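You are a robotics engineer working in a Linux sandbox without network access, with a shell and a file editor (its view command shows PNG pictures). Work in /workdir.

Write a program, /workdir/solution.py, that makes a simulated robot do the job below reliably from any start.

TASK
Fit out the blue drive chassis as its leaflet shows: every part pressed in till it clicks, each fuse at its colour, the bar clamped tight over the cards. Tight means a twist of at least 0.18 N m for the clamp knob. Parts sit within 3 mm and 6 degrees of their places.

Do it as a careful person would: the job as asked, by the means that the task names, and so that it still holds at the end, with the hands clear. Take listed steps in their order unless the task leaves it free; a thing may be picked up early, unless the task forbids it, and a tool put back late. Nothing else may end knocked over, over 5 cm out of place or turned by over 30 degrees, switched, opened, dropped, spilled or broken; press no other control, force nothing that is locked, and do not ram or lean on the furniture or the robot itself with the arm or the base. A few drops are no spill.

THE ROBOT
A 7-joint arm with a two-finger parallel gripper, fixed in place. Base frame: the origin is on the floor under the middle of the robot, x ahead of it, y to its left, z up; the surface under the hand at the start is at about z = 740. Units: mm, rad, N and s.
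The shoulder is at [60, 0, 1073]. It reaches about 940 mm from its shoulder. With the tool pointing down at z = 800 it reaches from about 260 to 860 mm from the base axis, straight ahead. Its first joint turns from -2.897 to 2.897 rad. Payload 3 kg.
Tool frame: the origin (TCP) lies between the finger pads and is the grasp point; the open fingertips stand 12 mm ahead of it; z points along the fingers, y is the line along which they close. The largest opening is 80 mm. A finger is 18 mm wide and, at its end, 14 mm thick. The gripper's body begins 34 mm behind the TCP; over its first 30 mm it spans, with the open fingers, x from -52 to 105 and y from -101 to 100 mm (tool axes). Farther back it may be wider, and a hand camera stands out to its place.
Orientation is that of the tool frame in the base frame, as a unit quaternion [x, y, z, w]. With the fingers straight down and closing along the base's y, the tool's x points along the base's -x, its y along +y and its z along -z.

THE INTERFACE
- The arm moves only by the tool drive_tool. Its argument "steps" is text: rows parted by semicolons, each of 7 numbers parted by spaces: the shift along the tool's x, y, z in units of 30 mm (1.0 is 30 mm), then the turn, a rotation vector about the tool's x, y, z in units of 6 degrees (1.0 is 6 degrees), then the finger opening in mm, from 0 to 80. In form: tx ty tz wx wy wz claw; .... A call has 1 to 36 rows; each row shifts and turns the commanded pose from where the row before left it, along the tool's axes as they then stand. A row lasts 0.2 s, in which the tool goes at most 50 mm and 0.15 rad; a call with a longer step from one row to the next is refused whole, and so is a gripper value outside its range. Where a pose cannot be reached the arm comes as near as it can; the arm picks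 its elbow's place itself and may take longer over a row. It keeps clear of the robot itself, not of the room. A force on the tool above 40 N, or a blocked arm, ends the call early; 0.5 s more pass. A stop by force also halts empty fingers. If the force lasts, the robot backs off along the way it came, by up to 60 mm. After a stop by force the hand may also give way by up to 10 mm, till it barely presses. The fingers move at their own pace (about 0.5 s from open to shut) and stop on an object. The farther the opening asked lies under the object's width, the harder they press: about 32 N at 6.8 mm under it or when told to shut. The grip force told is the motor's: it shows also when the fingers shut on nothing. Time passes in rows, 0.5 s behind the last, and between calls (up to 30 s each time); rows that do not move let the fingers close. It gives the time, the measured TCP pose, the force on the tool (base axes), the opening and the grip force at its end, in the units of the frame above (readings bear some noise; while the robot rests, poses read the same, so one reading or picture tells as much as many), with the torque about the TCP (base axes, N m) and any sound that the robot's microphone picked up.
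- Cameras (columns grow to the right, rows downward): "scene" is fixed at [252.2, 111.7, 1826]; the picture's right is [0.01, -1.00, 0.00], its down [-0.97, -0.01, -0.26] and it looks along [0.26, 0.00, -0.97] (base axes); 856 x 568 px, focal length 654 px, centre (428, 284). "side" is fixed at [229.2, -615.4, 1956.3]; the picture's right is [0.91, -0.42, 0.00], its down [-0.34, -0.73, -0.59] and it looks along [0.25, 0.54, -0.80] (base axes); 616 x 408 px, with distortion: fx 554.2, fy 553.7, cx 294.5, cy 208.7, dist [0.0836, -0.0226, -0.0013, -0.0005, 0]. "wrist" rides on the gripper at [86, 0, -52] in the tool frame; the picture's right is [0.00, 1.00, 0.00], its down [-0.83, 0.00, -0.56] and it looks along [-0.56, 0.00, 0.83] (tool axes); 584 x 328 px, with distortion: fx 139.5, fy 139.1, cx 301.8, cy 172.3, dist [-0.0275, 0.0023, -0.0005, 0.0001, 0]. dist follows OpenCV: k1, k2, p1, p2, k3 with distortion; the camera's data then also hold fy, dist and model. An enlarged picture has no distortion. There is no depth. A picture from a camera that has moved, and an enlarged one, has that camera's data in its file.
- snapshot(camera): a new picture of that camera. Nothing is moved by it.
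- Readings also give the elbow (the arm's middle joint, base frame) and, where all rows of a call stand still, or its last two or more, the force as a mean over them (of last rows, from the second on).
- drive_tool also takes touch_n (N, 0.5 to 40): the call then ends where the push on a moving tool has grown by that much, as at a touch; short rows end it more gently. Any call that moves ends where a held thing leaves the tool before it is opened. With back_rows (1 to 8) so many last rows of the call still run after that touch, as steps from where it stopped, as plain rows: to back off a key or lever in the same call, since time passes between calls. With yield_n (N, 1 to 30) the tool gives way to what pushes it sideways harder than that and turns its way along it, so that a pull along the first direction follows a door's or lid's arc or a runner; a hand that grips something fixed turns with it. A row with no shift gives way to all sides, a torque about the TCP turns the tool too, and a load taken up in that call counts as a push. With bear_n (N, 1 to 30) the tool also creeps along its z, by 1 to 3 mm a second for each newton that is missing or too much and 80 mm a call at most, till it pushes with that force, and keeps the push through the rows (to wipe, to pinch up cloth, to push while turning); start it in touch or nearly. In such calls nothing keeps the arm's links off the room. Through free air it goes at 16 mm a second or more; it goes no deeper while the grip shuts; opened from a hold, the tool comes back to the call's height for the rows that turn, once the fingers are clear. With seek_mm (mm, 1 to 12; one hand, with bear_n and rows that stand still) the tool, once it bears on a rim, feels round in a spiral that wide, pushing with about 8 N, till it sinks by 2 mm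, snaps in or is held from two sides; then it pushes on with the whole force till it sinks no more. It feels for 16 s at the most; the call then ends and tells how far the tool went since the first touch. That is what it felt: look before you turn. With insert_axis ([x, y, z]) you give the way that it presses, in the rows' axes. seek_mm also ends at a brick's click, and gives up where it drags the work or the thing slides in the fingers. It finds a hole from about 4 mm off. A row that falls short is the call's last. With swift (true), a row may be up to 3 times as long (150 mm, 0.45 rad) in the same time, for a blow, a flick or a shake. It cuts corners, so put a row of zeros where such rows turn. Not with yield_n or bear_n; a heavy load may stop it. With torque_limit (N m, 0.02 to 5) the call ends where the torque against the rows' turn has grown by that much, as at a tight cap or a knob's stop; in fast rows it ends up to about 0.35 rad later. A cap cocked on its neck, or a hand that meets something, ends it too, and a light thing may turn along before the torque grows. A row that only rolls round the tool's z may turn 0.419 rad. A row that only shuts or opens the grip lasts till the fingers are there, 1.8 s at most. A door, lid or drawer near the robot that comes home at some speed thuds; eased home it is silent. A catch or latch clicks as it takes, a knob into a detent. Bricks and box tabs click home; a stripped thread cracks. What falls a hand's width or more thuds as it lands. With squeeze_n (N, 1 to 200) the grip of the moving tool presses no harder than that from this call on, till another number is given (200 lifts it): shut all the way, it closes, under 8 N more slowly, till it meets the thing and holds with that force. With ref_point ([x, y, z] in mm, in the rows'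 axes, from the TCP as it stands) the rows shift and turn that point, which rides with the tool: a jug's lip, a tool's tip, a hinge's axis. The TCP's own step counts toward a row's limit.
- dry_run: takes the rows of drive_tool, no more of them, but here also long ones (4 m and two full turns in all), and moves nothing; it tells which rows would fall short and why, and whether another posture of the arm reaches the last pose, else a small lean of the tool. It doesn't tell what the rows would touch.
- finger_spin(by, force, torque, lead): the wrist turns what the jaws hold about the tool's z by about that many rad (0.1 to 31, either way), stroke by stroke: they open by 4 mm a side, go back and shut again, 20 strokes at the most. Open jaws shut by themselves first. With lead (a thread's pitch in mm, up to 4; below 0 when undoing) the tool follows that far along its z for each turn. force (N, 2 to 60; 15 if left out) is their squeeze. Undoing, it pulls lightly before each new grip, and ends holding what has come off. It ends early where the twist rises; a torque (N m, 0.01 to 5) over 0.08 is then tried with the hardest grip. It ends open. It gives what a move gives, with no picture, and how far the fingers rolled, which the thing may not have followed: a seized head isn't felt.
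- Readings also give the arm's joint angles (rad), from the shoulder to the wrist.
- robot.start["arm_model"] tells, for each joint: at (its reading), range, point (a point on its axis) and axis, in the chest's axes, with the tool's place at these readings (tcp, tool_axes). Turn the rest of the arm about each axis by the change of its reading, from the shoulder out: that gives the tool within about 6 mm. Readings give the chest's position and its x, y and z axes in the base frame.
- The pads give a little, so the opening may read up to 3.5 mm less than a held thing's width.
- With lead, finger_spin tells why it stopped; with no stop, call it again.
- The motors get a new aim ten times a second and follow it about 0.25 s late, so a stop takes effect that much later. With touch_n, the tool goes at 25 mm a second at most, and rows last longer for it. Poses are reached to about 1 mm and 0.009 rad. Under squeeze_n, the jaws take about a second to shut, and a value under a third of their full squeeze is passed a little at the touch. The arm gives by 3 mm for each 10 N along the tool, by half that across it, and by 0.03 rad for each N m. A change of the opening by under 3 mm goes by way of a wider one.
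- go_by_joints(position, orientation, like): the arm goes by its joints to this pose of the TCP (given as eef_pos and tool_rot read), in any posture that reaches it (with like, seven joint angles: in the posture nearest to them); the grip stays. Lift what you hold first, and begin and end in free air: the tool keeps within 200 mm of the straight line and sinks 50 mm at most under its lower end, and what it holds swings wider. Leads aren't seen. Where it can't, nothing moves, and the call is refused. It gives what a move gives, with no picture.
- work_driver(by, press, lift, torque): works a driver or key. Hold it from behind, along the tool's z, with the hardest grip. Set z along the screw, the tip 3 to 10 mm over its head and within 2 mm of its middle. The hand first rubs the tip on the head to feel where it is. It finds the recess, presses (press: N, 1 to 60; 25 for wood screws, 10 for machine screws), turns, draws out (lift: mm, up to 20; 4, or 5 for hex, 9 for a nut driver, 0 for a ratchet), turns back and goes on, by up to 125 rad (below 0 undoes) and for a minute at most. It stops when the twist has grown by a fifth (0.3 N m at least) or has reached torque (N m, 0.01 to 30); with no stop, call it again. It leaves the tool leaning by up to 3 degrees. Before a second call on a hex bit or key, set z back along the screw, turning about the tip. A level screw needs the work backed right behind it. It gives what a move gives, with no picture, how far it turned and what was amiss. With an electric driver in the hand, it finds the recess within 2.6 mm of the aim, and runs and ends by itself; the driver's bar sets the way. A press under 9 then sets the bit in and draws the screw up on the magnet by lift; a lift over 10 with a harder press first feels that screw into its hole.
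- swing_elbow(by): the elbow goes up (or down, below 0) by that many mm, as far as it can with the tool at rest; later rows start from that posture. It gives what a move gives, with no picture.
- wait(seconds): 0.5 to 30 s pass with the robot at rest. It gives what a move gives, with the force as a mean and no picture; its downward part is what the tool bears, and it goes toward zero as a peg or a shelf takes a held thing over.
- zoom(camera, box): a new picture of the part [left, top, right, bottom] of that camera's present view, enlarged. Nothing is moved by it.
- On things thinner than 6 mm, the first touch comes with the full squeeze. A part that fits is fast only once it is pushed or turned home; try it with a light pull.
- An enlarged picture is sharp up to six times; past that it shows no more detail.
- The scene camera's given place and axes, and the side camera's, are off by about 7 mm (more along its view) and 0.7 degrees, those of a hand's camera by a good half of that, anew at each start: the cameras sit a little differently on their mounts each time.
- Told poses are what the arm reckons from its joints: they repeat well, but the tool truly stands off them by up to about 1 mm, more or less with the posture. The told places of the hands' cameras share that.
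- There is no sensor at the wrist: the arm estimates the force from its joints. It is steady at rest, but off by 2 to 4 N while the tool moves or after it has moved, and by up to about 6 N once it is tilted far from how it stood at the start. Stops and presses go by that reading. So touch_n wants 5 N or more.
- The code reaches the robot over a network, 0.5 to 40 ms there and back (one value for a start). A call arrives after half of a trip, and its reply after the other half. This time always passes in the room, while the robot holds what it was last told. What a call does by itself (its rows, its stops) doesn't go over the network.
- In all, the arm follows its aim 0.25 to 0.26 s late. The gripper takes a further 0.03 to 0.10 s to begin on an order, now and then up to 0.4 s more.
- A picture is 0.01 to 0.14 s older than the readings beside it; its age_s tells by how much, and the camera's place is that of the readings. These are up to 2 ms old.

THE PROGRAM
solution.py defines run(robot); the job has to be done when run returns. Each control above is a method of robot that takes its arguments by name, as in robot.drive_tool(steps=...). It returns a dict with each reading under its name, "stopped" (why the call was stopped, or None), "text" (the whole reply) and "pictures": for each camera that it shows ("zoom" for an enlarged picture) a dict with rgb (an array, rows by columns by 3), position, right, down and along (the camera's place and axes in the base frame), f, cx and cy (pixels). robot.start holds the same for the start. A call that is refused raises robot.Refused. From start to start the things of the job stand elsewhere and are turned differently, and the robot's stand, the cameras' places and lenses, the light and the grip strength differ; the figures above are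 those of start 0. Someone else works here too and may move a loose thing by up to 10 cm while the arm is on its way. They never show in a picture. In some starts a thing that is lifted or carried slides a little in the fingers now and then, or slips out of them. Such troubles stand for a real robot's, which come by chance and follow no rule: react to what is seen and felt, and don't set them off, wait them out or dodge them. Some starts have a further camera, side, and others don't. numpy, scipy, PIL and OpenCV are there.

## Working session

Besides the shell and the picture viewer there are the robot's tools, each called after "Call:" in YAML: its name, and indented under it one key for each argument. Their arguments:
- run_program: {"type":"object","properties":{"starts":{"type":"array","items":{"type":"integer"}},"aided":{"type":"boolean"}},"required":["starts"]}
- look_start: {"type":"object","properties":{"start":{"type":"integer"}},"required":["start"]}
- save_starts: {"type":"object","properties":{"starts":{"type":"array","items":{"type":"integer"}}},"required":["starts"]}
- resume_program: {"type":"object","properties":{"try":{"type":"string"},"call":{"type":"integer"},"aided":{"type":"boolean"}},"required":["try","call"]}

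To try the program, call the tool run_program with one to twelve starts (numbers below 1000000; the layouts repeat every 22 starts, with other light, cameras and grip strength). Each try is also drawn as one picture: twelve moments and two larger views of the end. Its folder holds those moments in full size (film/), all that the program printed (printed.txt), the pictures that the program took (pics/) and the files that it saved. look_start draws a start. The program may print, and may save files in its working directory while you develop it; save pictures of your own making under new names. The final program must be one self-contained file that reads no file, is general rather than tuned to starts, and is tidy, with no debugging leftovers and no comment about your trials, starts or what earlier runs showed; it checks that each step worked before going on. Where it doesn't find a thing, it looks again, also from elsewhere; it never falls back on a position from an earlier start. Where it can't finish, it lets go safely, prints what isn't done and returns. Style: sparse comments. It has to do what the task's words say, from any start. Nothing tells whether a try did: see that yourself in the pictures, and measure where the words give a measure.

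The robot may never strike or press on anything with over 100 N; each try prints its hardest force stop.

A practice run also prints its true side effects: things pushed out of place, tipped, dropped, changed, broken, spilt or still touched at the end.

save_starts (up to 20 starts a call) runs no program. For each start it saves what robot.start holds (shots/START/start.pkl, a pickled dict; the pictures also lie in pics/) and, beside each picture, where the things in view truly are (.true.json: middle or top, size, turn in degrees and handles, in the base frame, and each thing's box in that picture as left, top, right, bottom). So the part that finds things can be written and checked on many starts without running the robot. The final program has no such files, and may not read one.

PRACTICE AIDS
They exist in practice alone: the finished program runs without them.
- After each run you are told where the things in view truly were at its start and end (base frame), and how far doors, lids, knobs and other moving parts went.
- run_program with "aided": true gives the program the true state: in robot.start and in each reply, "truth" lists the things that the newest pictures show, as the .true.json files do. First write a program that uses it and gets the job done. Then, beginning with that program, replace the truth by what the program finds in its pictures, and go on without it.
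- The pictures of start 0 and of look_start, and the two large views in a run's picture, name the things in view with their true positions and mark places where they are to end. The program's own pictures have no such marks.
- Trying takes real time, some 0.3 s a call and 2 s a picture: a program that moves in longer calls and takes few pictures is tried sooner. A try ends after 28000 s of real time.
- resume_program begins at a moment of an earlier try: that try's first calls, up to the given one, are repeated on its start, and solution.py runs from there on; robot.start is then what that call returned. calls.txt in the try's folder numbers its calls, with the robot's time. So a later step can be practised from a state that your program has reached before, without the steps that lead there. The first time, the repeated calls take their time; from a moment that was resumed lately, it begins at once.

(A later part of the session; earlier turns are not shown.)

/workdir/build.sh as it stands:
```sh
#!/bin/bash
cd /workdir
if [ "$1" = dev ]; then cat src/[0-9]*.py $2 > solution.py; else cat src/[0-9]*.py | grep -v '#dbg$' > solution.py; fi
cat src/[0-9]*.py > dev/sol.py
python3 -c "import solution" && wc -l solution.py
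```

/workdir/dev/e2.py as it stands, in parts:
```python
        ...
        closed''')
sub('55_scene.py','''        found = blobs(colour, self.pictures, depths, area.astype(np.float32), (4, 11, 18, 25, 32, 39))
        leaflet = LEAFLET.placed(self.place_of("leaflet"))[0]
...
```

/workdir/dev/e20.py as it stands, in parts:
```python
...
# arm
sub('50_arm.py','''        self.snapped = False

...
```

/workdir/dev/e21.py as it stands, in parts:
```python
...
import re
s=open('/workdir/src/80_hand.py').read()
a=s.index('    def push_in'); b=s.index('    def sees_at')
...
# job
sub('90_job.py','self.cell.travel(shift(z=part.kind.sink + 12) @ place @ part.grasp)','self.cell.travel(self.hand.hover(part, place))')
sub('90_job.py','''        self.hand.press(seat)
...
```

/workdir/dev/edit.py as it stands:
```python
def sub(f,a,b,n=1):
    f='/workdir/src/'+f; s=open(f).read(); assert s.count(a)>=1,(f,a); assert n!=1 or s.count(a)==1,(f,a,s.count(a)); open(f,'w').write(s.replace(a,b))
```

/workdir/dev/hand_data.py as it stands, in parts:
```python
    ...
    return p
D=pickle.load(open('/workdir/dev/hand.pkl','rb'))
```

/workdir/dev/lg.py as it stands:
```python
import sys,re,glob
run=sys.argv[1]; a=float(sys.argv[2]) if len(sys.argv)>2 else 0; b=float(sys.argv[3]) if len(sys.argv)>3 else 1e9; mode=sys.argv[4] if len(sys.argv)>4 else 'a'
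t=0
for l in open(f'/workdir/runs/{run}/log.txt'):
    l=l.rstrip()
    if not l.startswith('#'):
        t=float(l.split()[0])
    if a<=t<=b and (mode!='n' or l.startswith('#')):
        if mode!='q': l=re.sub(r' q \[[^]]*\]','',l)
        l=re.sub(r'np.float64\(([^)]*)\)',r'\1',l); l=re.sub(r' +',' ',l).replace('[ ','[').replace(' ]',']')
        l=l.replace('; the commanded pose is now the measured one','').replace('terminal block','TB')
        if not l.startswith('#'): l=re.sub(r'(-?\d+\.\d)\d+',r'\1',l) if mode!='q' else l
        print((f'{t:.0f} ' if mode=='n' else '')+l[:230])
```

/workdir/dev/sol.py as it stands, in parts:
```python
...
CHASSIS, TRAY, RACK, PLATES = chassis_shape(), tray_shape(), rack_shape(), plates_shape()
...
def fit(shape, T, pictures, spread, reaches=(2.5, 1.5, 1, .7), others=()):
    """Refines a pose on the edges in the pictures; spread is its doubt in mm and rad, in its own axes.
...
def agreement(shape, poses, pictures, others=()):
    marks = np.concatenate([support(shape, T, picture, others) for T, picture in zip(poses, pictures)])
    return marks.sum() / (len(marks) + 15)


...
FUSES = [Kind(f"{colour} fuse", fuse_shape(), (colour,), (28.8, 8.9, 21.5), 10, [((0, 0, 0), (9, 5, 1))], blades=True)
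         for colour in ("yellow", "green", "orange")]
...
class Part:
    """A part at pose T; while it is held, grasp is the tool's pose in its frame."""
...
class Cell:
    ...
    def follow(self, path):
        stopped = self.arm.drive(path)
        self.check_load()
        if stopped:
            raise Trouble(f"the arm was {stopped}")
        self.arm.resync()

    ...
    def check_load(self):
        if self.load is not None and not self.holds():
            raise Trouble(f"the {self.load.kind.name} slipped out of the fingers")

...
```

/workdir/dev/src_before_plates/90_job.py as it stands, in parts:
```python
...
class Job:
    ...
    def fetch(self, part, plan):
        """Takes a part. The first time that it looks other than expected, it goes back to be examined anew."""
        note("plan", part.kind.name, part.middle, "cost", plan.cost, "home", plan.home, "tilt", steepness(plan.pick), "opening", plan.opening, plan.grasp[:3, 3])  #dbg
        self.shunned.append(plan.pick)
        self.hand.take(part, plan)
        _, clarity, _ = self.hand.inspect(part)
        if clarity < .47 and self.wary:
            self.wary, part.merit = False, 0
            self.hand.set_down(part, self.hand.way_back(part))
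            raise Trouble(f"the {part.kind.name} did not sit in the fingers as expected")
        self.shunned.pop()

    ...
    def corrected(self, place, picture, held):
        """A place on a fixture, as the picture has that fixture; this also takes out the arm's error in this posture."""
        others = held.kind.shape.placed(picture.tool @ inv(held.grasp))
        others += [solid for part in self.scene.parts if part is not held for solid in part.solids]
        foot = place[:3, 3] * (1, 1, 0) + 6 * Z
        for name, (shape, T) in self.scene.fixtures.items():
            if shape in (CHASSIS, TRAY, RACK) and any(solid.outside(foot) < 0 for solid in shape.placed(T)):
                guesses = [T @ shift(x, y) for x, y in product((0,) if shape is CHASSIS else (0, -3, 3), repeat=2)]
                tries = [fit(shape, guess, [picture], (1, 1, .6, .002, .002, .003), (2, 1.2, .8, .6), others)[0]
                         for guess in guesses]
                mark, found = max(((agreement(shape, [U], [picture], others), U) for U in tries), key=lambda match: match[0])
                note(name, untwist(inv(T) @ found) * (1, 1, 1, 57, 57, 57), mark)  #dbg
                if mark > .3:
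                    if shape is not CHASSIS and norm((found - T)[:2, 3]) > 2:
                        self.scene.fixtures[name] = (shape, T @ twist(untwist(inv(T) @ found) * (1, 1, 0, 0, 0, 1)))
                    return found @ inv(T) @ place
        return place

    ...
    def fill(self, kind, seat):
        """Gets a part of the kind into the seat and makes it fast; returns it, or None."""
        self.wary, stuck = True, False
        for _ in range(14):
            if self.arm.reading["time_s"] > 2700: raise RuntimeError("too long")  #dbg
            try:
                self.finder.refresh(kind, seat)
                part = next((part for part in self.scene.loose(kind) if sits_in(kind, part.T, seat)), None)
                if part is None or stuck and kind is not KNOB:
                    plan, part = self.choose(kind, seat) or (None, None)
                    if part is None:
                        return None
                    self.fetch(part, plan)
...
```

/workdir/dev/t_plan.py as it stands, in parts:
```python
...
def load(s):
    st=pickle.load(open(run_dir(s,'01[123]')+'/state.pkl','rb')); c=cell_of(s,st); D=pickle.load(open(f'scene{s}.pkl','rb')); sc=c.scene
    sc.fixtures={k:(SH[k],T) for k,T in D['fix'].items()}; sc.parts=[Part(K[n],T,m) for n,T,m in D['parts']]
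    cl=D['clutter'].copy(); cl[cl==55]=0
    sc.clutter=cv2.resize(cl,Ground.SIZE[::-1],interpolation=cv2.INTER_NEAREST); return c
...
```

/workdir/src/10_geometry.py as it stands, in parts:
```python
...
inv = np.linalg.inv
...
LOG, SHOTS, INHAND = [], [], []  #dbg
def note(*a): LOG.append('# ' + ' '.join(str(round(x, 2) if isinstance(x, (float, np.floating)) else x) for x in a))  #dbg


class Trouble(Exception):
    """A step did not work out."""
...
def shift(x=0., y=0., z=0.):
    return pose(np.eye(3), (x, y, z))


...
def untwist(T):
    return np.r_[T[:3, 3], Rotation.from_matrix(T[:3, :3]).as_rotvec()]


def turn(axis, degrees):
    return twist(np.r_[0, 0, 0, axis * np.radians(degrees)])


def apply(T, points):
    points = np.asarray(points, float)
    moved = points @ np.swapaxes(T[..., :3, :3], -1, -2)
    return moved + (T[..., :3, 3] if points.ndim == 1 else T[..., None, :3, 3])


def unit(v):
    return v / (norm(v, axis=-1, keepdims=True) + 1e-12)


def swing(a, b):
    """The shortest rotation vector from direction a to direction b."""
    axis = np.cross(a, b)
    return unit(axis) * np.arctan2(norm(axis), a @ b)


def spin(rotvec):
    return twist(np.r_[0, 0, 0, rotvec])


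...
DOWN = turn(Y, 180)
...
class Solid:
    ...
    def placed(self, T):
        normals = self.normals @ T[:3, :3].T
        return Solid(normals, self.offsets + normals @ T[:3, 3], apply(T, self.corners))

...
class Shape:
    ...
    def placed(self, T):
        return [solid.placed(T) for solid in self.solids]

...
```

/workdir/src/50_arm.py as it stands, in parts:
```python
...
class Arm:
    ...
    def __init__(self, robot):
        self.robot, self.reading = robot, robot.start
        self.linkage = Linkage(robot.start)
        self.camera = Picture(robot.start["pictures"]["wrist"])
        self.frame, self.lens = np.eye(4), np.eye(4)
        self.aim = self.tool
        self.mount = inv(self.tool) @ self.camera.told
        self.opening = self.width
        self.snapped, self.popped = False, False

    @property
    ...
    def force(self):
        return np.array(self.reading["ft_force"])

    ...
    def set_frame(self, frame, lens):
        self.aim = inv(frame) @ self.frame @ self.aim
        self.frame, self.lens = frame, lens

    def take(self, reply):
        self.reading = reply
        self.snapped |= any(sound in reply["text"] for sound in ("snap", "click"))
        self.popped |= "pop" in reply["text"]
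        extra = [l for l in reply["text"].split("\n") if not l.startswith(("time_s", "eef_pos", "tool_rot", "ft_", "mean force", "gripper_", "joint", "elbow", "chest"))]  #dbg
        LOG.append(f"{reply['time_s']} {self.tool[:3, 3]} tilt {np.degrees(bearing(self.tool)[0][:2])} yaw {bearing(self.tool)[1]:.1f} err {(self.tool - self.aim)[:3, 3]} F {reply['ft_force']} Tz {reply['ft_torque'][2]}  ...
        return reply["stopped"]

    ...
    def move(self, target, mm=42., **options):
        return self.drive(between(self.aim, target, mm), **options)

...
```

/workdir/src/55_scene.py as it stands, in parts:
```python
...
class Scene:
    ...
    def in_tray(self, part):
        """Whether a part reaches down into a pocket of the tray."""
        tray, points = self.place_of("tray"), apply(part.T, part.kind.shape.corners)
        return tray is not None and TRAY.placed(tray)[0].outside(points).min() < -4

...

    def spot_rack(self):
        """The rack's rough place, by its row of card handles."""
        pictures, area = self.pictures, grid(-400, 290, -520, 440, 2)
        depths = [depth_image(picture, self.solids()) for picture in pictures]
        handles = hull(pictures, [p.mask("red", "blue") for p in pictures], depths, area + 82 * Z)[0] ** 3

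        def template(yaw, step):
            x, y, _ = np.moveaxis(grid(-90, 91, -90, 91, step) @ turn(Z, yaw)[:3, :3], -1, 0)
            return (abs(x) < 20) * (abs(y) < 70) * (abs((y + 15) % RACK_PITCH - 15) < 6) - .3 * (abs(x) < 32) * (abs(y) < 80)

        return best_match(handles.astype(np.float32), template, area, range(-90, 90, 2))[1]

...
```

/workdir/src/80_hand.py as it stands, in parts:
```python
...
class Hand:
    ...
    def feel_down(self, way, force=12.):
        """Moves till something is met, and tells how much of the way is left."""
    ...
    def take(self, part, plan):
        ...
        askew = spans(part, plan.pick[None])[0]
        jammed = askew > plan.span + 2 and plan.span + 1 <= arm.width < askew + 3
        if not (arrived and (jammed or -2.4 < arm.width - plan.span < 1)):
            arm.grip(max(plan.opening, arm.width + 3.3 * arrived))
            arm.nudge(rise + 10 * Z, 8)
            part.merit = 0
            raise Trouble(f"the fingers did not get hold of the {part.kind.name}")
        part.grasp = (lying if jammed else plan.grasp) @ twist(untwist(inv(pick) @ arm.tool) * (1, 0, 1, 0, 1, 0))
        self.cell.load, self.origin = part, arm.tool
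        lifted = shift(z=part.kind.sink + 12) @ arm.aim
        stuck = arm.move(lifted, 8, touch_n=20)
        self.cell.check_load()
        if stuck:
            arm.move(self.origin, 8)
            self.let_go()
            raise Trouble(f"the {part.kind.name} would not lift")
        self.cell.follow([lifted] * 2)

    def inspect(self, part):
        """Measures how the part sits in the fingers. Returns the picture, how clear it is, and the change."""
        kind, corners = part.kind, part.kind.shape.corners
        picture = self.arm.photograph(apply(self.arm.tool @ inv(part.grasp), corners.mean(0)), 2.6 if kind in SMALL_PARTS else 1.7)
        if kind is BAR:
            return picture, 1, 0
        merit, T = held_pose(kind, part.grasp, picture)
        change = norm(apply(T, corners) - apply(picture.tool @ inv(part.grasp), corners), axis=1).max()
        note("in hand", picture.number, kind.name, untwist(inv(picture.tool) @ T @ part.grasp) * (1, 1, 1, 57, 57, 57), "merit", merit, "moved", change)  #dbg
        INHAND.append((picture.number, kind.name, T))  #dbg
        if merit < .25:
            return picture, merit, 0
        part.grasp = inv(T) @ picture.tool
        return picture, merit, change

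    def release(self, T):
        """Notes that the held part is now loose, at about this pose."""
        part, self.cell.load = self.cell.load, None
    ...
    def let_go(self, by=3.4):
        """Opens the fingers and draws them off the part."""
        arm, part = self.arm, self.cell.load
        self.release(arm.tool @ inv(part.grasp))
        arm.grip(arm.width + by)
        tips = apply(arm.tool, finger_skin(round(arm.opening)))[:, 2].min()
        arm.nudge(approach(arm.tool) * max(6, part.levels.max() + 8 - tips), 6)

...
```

View /workdir/pics/a.png

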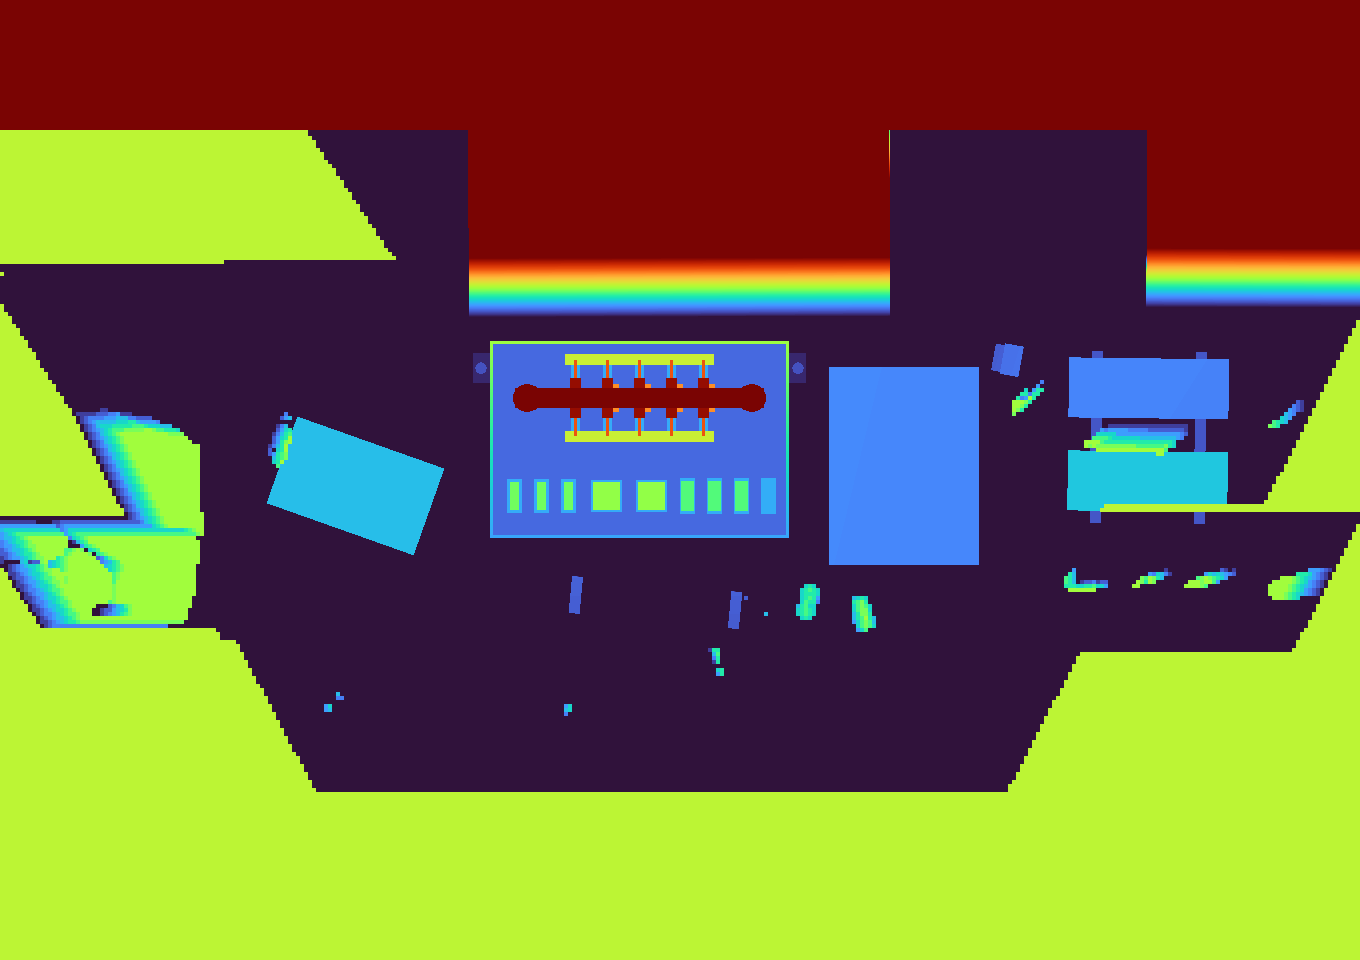

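```bash
cd /workdir; python3 dev/lg.py 022_start36 640 675 a | cut -c1-200; grep -n "" runs/022_start36/calls.txt | awk -F'[ :]+' '{print}' | grep -E " 6[56][0-9]\.[0-9]" | cut -c1-150 | head -40; ls dev/*.py | tr '\n' ' '
```

```text
641.4 [-22.2 -255.4 34.9] tilt [35.3 0.1] yaw 89.9 err [0.6 -0.1 1.6] F [-1.8, -0.6, 0.8] Tz 0.0 w 39.3 0.0
642.9 [-22.5 -254.8 62.4] tilt [35.3 0.1] yaw 89.9 err [0.2 0.3 0.3] F [-2.2, -0.6, -1.5] Tz -0.2 w 39.3 0.1
644.9 [-13.8 -159.0 205.8] tilt [0.3 -0.0] yaw 90.0 err [0.4 -0.6 -0.1] F [-2.0, 0.4, -0.1] Tz 0.0 w 79.7 0.1
646.7 [-82.4 -265.7 169.4] tilt [0.2 0.0] yaw 89.9 err [1.0 0.3 -0.2] F [-1.9, 0.8, -0.9] Tz 0.0 w 79.7 0.1
650.1 [-44.6 -182.4 169.2] tilt [0.1 0.0] yaw 0.0 err [0.0 0.3 -0.4] F [-2.2, -0.2, 0.1] Tz 0.0 w 79.7 0.1
650.9 [-44.5 -182.4 169.4] tilt [0.1 -0.0] yaw 0.0 err [0.1 0.2 -0.0] F [-2.2, -0.7, -0.2] Tz 0.0 w 79.7 0.0 out of reach, approached as far as the arm can: row 1
# confirm orange fuse [-22.43 -243.85 29.24] 0.2
# examine [-22.43 -243.85 29.24] [('orange fuse', 0.92, 0.47)] [109, 110, 111]
# found orange fuse [-22.84 -248.59 27.38] up [0.09 0.33 0.94] yaw -2.13 merit 0.92
# plan orange fuse [-22.84 -248.59 27.38] cost 4.13 home True tilt 5.0 opening 27.59 [0.61 0. -3.78]
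660.0 [-22.4 -248.5 69.4] tilt [0.3 5.0] yaw 178.9 err [-0.2 0.0 -0.5] F [-0.5, 2.0, -1.1] Tz 0.1 w 27.9 0.1
# sight 112 orange fuse [-0.46 1.15 0.11 -0.1 -0.24 0.44] 109 0.92
660.8 [-22.3 -247.1 56.1] tilt [-0.0 4.6] yaw 178.9 err [0.3 0.3 -0.2] F [-0.4, -0.2, 0.2] Tz -0.0 w 27.9 0.1
662.3 [-22.6 -248.3 34.4] tilt [-0.0 4.7] yaw 179.3 err [0.0 -0.8 -0.4] F [0.0, 0.6, -0.3] Tz 0.0 w 27.9 0.1
663.4 [-22.9 -247.1 34.7] tilt [0.0 4.7] yaw 179.3 err [-0.2 0.3 -0.1] F [0.2, 2.1, -0.1] Tz 0.0 w 8.7 22.1
664.8 [-23.2 -247.5 56.8] tilt [0.0 4.6] yaw 179.3 err [-0.5 -0.0 0.] F [-2.6, 0.8, -5.0] Tz 0.1 w 8.5 22.2
665.7 [-23.4 -247.6 56.5] tilt [0.0 4.7] yaw 179.3 err [-0.7 -0.1 -0.3] F [-2.2, 1.0, -4.9] Tz 0.1 w 8.5 21.9
# in hand 113 orange fuse [-0.14 0. -0.94 0.1 -0.42 -0.01] merit 0.73 moved 1.08
# deliver 0.27 True [-56.5 71. 45.4] 0.0 4.71
673.2 [-57.2 70.9 62.8] tilt [0.1 -4.6] yaw -0.1 err [-0.3 -0.0 0.3] F [0.0, -0.2, -0.9] Tz -0.0 w 8.5 22.0
# in hand 114 orange fuse [-0.09 0.01 -0.04 0.02 -0.3 -0.] merit 0.79 moved 0.25
# chassis [-0.29 -1.01 -0.5 0.19 0.03 -0.29] 0.81
674.1 [-57.0 69.2 62.7] tilt [0.3 -4.3] yaw -0.1 err [-0.1 -0.8 0.0] F [-0.2, 1.0, -0.8] Tz -0.1 w 8.5 22.5
674.8 [-57.3 70.9 62.7] tilt [0.3 -4.3] yaw -0.1 err [-0.5 0.3 0.1] F [0.6, 0.2, 0.0] Tz -0.1 w 8.5 21.8
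450:450 650.1 s drive_tool
451:451 650.9 s swing_elbow
452:452 650.9 s zoom
453:453 660.0 s drive_tool
454:454 660.0 s zoom
455:455 660.8 s drive_tool
456:456 662.3 s drive_tool
457:457 663.4 s drive_tool
458:458 664.8 s drive_tool
459:459 665.7 s drive_tool
460:460 665.7 s zoom
dev/base0.py dev/coarse.py dev/collect.py dev/e1.py dev/e2.py dev/e20.py dev/e21.py dev/e22.py dev/e3.py dev/edit.py dev/hand_data.py dev/lay.py dev/lg.py dev/m1.py dev/m_ch.py dev/m_ch2.py dev/m_ch3.py dev/m_hand.py dev/m_pad.py dev/m_parts.py dev/m_rib.py dev/meas.py dev/mk_hand.py dev/off.py dev/ortho.py dev/q3.py dev/q4.py dev/q5.py dev/q6.py dev/re_clutter.py dev/rs.py dev/s1.py dev/s2.py dev/sfm.py dev/sol.py dev/t_blob.py dev/t_cal.py dev/t_drop.py dev/t_fix.py dev/t_hand.py dev/t_hand2.py dev/t_hand3.py dev/t_hand4.py dev/t_hand5.py dev/t_ins.py dev/t_k.py dev/t_loc.py dev/t_moved.py dev/t_plan.py dev/t_q.py dev/t_stock.py dev/t_stroke.py dev/t_sym.py dev/t_w.py dev/tile.py dev/util.py dev/v1.py dev/v2.py dev/v3.py dev/v4.py dev/v_a.py dev/v_b.py dev/v_c.py dev/v_cards.py dev/v_g.py dev/v_hand.py dev/v_hand2.py dev/v_k.py dev/v_loc.py dev/x_knob.py dev/x_mirror.py 
```

```bash
cd /workdir; cat dev/x_knob.py dev/x_mirror.py
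```

```text
_init = Job.__init__
def __init(self, robot):
    _init(self, robot); self.to_do = [14, 15, 16]
Job.__init__ = __init
_search = Finder.search
Finder.search = lambda self, kinds, near=None: _search(self, [KNOB] if len(kinds) > 1 else kinds, near)
_withdraw = Job.withdraw
def __withdraw(self):
    _withdraw(self)
    arm = self.arm
    note("reach test")
    arm.nudge((0, 0, 300)); arm.nudge((0, 700, 0)); note("out")
    arm.nudge((0, -300, 0)); note("back"); arm.nudge((0, -50, 0))
Job.withdraw = __withdraw


def run(robot):
    job = Job(robot); arm = job.arm; cell = job.cell
    arm.set_frame(shift(710, 75, 742), arm.lens)
    try:
        for yaw, tgt in ((0, (-57, 0, 190)), (90, (-240, -190, 150)), (-60, (-200, 200, 160))):
            cell.cross(shift(-140, 0, 290) @ turn(Z, yaw) @ DOWN)
            q = arm.joints.copy(); q[0] -= 2.5; q[2] += 2.5; q[1] *= -1
            goal = arm.frame @ shift(-120, 0, 270) @ turn(Z, yaw) @ DOWN
            arm.take(robot.go_by_joints(position=goal[:3, 3].tolist(), orientation=Rotation.from_matrix(goal[:3, :3]).as_quat().tolist(), like=q.tolist()))
            arm.aim = inv(arm.frame) @ goal
            note("now travel")
            cell.travel(shift(*tgt) @ turn(Z, yaw) @ DOWN)
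            note("arrived")
    except Exception: traceback.print_exc()
    print("\n".join(LOG))
```

```bash
cd /workdir; cp -r src dev/src_before_rock; cat > /tmp/e.py <<'EOF'
import sys; sys.path.insert(0,'/workdir/dev')
from edit import sub
sub('80_hand.py','''        self.cell.load, self.origin = part, arm.tool
        lifted = shift(z=part.kind.sink + 12) @ arm.aim
        stuck = arm.move(lifted, 8, touch_n=20)
        self.cell.check_load()
        if stuck:
            arm.move(self.origin, 8)
            self.let_go()
            raise Trouble(f"the {part.kind.name} would not lift")
        self.cell.follow([lifted] * 2)
''','''        self.cell.load, self.origin = part, arm.tool

    def lift(self, part):
        """Lifts a part just taken, alone; tells how clearly it then shows in the fingers."""
        arm, pocketed = self.arm, self.scene.in_tray(part)
        lifted, before = shift(z=part.kind.sink + 12) @ arm.aim, arm.force[2]
        for rocked in (False, True):
            if rocked:
                self.rock(part)
            stuck = arm.move(lifted, 8, touch_n=20)
            self.cell.check_load()
            if not stuck:
                self.cell.follow([lifted] * 2)
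                picture, clarity, _ = self.inspect(part)
                if not (pocketed and before - arm.force[2] > 2.5 and self.scene.sight_fixture("tray", picture, part)[0] < .2):
                    return clarity
            note("stuck", stuck, before - arm.force[2])  #dbg
            self.feel_down((self.origin - arm.aim)[:3, 3], 15)
        self.let_go()
        raise Trouble(f"the {part.kind.name} would not come free")

    def rock(self, part):
        """Works a wedged part loose, by tilting it to and fro about its foot while it rises a little."""
        foot = self.arm.aim @ inv(part.grasp) @ shift(z=-part.kind.size[2])
        angles = 12 * np.sin(np.arange(1, 25) * np.pi / 6)
        self.cell.follow([shift(z=.2 * row) @ foot @ turn(X, angle) @ inv(foot) @ self.arm.aim for row, angle in enumerate(angles)])
''')
sub('90_job.py','''        _, clarity, _ = self.hand.inspect(part)
        if clarity < .47 and self.wary:''','''        if self.hand.lift(part) < .47 and self.wary:''')
sub('90_job.py','''        others = held.kind.shape.placed(picture.tool @ inv(held.grasp))
        others += [solid for part in self.scene.parts if part is not held for solid in part.solids]
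        foot = place''','''        foot = place''')
sub('90_job.py','''                guesses = [T @ shift(x, y) for x, y in product((0,) if shape is CHASSIS else (0, -3, 3), repeat=2)]
                tries = [fit(shape, guess, [picture], (1, 1, .6, .002, .002, .003), (2, 1.2, .8, .6), others)[0]
                         for guess in guesses]
                mark, found = max(((agreement(shape, [U], [picture], others), U) for U in tries), key=lambda match: match[0])
                note(name, untwist(inv(T) @ found) * (1, 1, 1, 57, 57, 57), mark)  #dbg
''','''                mark, found = self.scene.sight_fixture(name, picture, held)
''')
sub('55_scene.py','''    def spot_rack(self):''','''    def sight_fixture(self, name, picture, held):
        """How well a close picture, taken with a part in the hand, shows a fixture about its place, and where."""
        shape, T = self.fixtures[name]
        others = held.kind.shape.placed(picture.tool @ inv(held.grasp))
        others += [solid for part in self.parts if part is not held for solid in part.solids]
        guesses = [T @ shift(x, y) for x, y in product((0,) if shape is CHASSIS else (0, -3, 3), repeat=2)]
        tries = [fit(shape, guess, [picture], (1, 1, .6, .002, .002, .003), (2, 1.2, .8, .6), others)[0] for guess in guesses]
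        note(name, *max(((agreement(shape, [U], [picture], others), untwist(inv(T) @ U) * (1, 1, 1, 57, 57, 57)) for U in tries), key=lambda match: match[0]))  #dbg
        return max(((agreement(shape, [U], [picture], others), U) for U in tries), key=lambda match: match[0])

    def spot_rack(self):''')
# force stops
sub('50_arm.py','''        self.snapped, self.popped = False, False
''','''        self.snapped, self.popped, self.bumps = False, False, 0
''')
EOF
python3 /tmp/e.py; grep -h "stopped" runs/022_start36/log.txt | sed 's/.*\] //' | cut -c1-200 | sort | uniq -c | sort -rn | head -20; grep TROUBLE runs/022_start36/log.txt | cut -c1-150 | head -30
```

```text
      8 stops so far: 14, the hardest at 46 N stopped in row 3: the force on the tool changed by as much as was asked; the commanded pose now lies on the row's line, as far along as the tool got
      7 # TROUBLE the arm was stopped in row 3: the force on the tool passed its limit at 40 N (the readings are from after the stop); the commanded pose is now the measured one
      6 stops so far: 17, the hardest at 46 N stopped in row 3: the force on the tool changed by as much as was asked; the commanded pose now lies on the row's line, as far along as the tool got
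      5 heard: snap stopped in row 2: it sank and bears again, or is held from two sides; the commanded pose is now the measured one
      3 stops so far: 17, the hardest at 46 N stopped in row 2: the force on the tool changed by as much as was asked; the commanded pose now lies on the row's line, as far along as the tool got
      3 stops so far: 16, the hardest at 46 N stopped in row 2: the force on the tool changed by as much as was asked; the commanded pose now lies on the row's line, as far along as the tool got
      3 # TROUBLE the arm was stopped in row 7: the force on the tool passed its limit at 40 N (the readings are from after the stop); the commanded pose is now the measured one
      2 stops so far: 18, the hardest at 46 N stopped in row 3: the force on the tool changed by as much as was asked; the commanded pose now lies on the row's line, as far along as the tool got
      2 stops so far: 18, the hardest at 46 N stopped in row 2: the force on the tool changed by as much as was asked; the commanded pose now lies on the row's line, as far along as the tool got
      2 stops so far: 17, the hardest at 46 N stopped in row 2: it sank and bears again, or is held from two sides; the commanded pose is now the measured one
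      2 stops so far: 14, the hardest at 46 N stopped in row 2: it sank and bears again, or is held from two sides; the commanded pose is now the measured one
      2 stopped in row 3: the force on the tool changed by as much as was asked; the commanded pose now lies on the row's line, as far along as the tool got
      2 stopped in row 2: the force on the tool changed by as much as was asked; the commanded pose now lies on the row's line, as far along as the tool got
      2 # TROUBLE the arm was stopped in row 2: the force on the tool passed its limit at 40 N (the readings are from after the stop); the commanded pose is now the measured one
      1 stops so far: 9, the hardest at 46 N stopped in row 3: the force on the tool passed its limit at 40 N (the readings are from after the stop); the commanded pose is now the measured one
      1 stops so far: 8, the hardest at 46 N stopped in row 2: the force on the tool passed its limit at 46 N (the readings are from after the stop); the commanded pose is now the measured one
      1 stops so far: 7, the hardest at 45 N stopped in row 2: the force on the tool passed its limit at 40 N (the readings are from after the stop); the commanded pose is now the measured one
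      1 stops so far: 6, the hardest at 45 N stopped in row 6: the force on the tool passed its limit at 40 N (the readings are from after the stop); the commanded pose is now the measured one
      1 stops so far: 5, the hardest at 45 N stopped in row 2: the force on the tool passed its limit at 40 N (the readings are from after the stop); the commanded pose is now the measured one
      1 stops so far: 4, the hardest at 45 N stopped in row 3: the force on the tool passed its limit at 40 N (the readings are from after the stop); the commanded pose is now the measured one
# TROUBLE the green fuse slipped out of the fingers
# TROUBLE the orange fuse slipped out of the fingers
# TROUBLE the orange fuse did not sit in the fingers as expected
# TROUBLE the relay slipped out of the fingers
# TROUBLE the relay is no longer where it was
# TROUBLE the arm was stopped in row 2: the force on the tool passed its limit at 45 N (the readings are from after the stop); the commanded pose is n
# TROUBLE the arm was stopped in row 3: the force on the tool passed its limit at 40 N (the readings are from after the stop); the commanded pose is n
# TROUBLE the arm was stopped in row 3: the force on the tool passed its limit at 40 N (the readings are from after the stop); the commanded pose is n
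# TROUBLE the arm was stopped in row 3: the force on the tool passed its limit at 40 N (the readings are from after the stop); the commanded pose is n
# TROUBLE the arm was stopped in row 2: the force on the tool passed its limit at 40 N (the readings are from after the stop); the commanded pose is n
# TROUBLE the arm was stopped in row 6: the force on the tool passed its limit at 40 N (the readings are from after the stop); the commanded pose is n
# TROUBLE the arm was stopped in row 2: the force on the tool passed its limit at 40 N (the readings are from after the stop); the commanded pose is n
# TROUBLE the arm was stopped in row 2: the force on the tool passed its limit at 46 N (the readings are from after the stop); the commanded pose is n
# TROUBLE the arm was stopped in row 3: the force on the tool passed its limit at 40 N (the readings are from after the stop); the commanded pose is n
# TROUBLE the arm was stopped in row 3: the force on the tool passed its limit at 40 N (the readings are from after the stop); the commanded pose is n
# TROUBLE the arm was stopped in row 7: the force on the tool passed its limit at 40 N (the readings are from after the stop); the commanded pose is n
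# TROUBLE the arm was stopped in row 3: the force on the tool passed its limit at 40 N (the readings are from after the stop); the commanded pose is n
# TROUBLE the terminal block slipped out of the fingers
# TROUBLE the arm was stopped in row 3: the force on the tool passed its limit at 40 N (the readings are from after the stop); the commanded pose is n
# TROUBLE the terminal block did not go in
# TROUBLE the terminal block did not sit in the fingers as expected
# TROUBLE the terminal block did not go in
# TROUBLE the terminal block is no longer where it was
# TROUBLE the arm was stopped in row 7: the force on the tool passed its limit at 40 N (the readings are from after the stop); the commanded pose is n
# TROUBLE the arm was stopped in row 7: the force on the tool passed its limit at 40 N (the readings are from after the stop); the commanded pose is n
# TROUBLE the terminal block did not go in
# TROUBLE the terminal block did not go in
```

```bash
cd /workdir; cat > /tmp/e.py <<'EOF'
import sys; sys.path.insert(0,'/workdir/dev')
from edit import sub
sub('50_arm.py','''        self.popped |= "pop" in reply["text"]
''','''        self.popped |= "pop" in reply["text"]
        self.bumps += "passed its limit" in (reply["stopped"] or "")
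''')
sub('90_job.py','''            if self.arm.reading["time_s"] > 2700''','''            if self.arm.bumps > 3:
                raise Trouble("the arm keeps meeting something that it has not seen")
            if self.arm.reading["time_s"] > 2700''')
EOF
python3 /tmp/e.py; ls shots | tr '\n' ' '; cat > dev/x_rock.py <<'EOF'


def run(robot):
    st = pickle.load(open('/workdir/runs/022_start36/state.pkl', 'rb'))
    now = robot.start
    robot.start = pickle.load(open('/workdir/shots/36/start.pkl', 'rb'))
    job = Job(robot); arm, sc = job.arm, job.scene
    arm.reading = now; arm.aim = arm.tool; arm.opening = 0
    arm.set_frame(st['frame'], st['lens'])
    sc.clutter[:] = 0
    sc.fixtures['tray'] = (TRAY, shift(-27, -264.6, -.3))
    T = spin(swing(Z, unit(np.array([0.09, 0.33, 0.94])))) @ turn(Z, -2.13)
    part = Part(FUSES[2], shift(-22.84, -248.59, 27.38) @ T @ shift(*-FUSES[2].middle))
    sc.parts.append(part)
    part.grasp = shift(0.61, 0, -3.78) @ turn(Z, 180) @ turn(Y, 5) @ DOWN
    note(untwist(arm.tool @ inv(part.grasp)))
    part.grasp = inv(shift(*apply(arm.tool, (0.6, 0, -3.78)))) @ arm.tool
    job.cell.load, job.hand.origin = part, arm.tool
    try:
        note("clarity", job.hand.lift(part))
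    except Exception: traceback.print_exc()
    print("\n".join(LOG))
EOF
./build.sh dev dev/x_rock.py
```

```text
0 1 10 11 12 13 14 15 16 17 18 19 2 20 21 22 23 24 25 26 27 28 29 3 30 31 32 33 34 35 36 37 38 39 4 5 6 7 8 9 2512 solution.py
```

Call:
resume_program:
  try: "022_start36"
  call: 457

```text
start 36: the program ran to its end; ended at 675 s after 8 calls; force stops 0; side effects: du fuse2 is still touched; picture: runs/023_start36/film.png
truly, at the start (base frame, mm): retaining bar middle [540.0, 41.0, 756.0], turned -94.0 degrees; main card middle [677.0, 334.0, 788.0], turned -81.0 degrees; axis card middle [668.0, 390.0, 788.0], turned -81.0 degrees; axis card middle [686.0, 272.0, 788.0], turned -81.0 degrees; axis card middle [672.0, 361.0, 788.0], turned -81.0 degrees; axis card middle [682.0, 301.0, 788.0], turned -81.0 degrees; yellow fuse middle [610.0, -190.0, 763.0], turned -90.0 degrees; green fuse middle [523.0, -324.0, 744.0], turned 125.0 degrees; orange fuse middle [486.0, -95.0, 744.0], turned 127.0 degrees; relay middle [732.0, -98.0, 760.0], turned 90.0 degrees; relay middle [494.0, -192.0, 758.0], turned 107.0 degrees; terminal block middle [479.0, -71.0, 754.0], turned -101.0 degrees; terminal block middle [419.0, -203.0, 754.0], turned 108.0 degrees; terminal block middle [848.0, -187.0, 754.0], turned 8.0 degrees; terminal block middle [642.0, -90.0, 754.0], turned -70.0 degrees; clamp knob middle [493.0, 240.0, 748.0], turned -140.0 degrees
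truly, at the end (base frame, mm): retaining bar middle [540.0, 41.0, 756.0], turned -94.0 degrees; main card middle [751.0, 140.0, 797.0], turned -90.0 degrees; axis card middle [750.0, 41.0, 797.0], turned -90.0 degrees; axis card middle [751.0, 73.0, 797.0], turned -90.0 degrees; axis card middle [751.0, 8.0, 798.0], turned -90.0 degrees; axis card middle [751.0, 105.0, 797.0], turned -90.0 degrees; yellow fuse middle [653.0, 200.0, 769.0], turned 90.0 degrees; green fuse middle [653.0, 173.0, 769.0], turned 90.0 degrees; orange fuse middle [686.0, -171.0, 784.0], turned 89.0 degrees; relay middle [732.0, -96.0, 760.0], turned 90.0 degrees; relay middle [494.0, -192.0, 758.0], turned 107.0 degrees; terminal block middle [479.0, -71.0, 754.0], turned -101.0 degrees; terminal block middle [419.0, -203.0, 754.0], turned 108.0 degrees; terminal block middle [848.0, -187.0, 754.0], turned 8.0 degrees; terminal block middle [642.0, -90.0, 754.0], turned -70.0 degrees; clamp knob middle [493.0, 240.0, 748.0], turned -140.0 degrees
# [ -22.92 -247.19   38.43    0.      0.17   -0.01]
664.8 [ -22.84 -247.26   56.4 ] tilt [0.07 4.75] yaw 179.3 err [ 0.12 -0.07 -0.2 ] F [-2.6, 0.4, -4.8] Tz 0.21 w 8.5 22.4 q [-0.426, 0.735, 0.18, 1.724, -0.201, 0.778, -3.272] 
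665.8 [ -22.84 -247.26   56.3 ] tilt [0.07 4.75] yaw 179.3 err [ 0.12 -0.07 -0.3 ] F [-2.2, 0.6, -4.8] Tz 0.16 w 8.5 21.7 q [-0.426, 0.737, 0.18, 1.724, -0.201, 0.778, -3.272] 
# in hand 0 orange fuse [-1.2   0.13 -1.2   0.09  0.12  0.03] merit 0.59 moved 1.73
# tray 0.1 [-2.95  0.39 -0.34  0.01 -0.   -0.  ]
# stuck None 4.7
668.0 [ -22.66 -247.99   36.  ] tilt [-0.04  4.64] yaw 179.3 err [ 0.3 -0.8  1.4] F [-1.5, 0.1, -1.6] Tz -0.01 w 8.5 22.3 q [-0.422, 0.778, 0.173, 1.712, -0.213, 0.749, -3.264] 
673.3 [ -21.65 -246.99   39.4 ] tilt [-0.15  4.64] yaw 179.1 err [1.31 0.2  0.2 ] F [-0.8, 0.4, -0.5] Tz -0.04 w 8.5 21.8 q [-0.419, 0.773, 0.173, 1.71, -0.213, 0.754, -3.259] 
674.5 [ -22.74 -247.96   55.9 ] tilt [-0.15  4.64] yaw 179.1 err [ 0.22 -0.77 -0.7 ] F [0.2, -0.4, 1.0] Tz -0.06 w 8.5 21.6 q [-0.426, 0.737, 0.18, 1.726, -0.209, 0.777, -3.262] 
675.5 [ -22.34 -247.37   56.1 ] tilt [-0.15  4.64] yaw 179.1 err [ 0.62 -0.17 -0.5 ] F [1.1, 0.6, 0.4] Tz 0.0 w 8.5 21.9 q [-0.426, 0.737, 0.18, 1.724, -0.209, 0.777, -3.26] 
# in hand 1 orange fuse [-0.03  0.04  0.06 -0.04  0.12  0.02] merit 0.83 moved 0.11
# clarity 0.83
```

```bash
cd /workdir; ./build.sh dev
```

```text
2490 solution.py
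```

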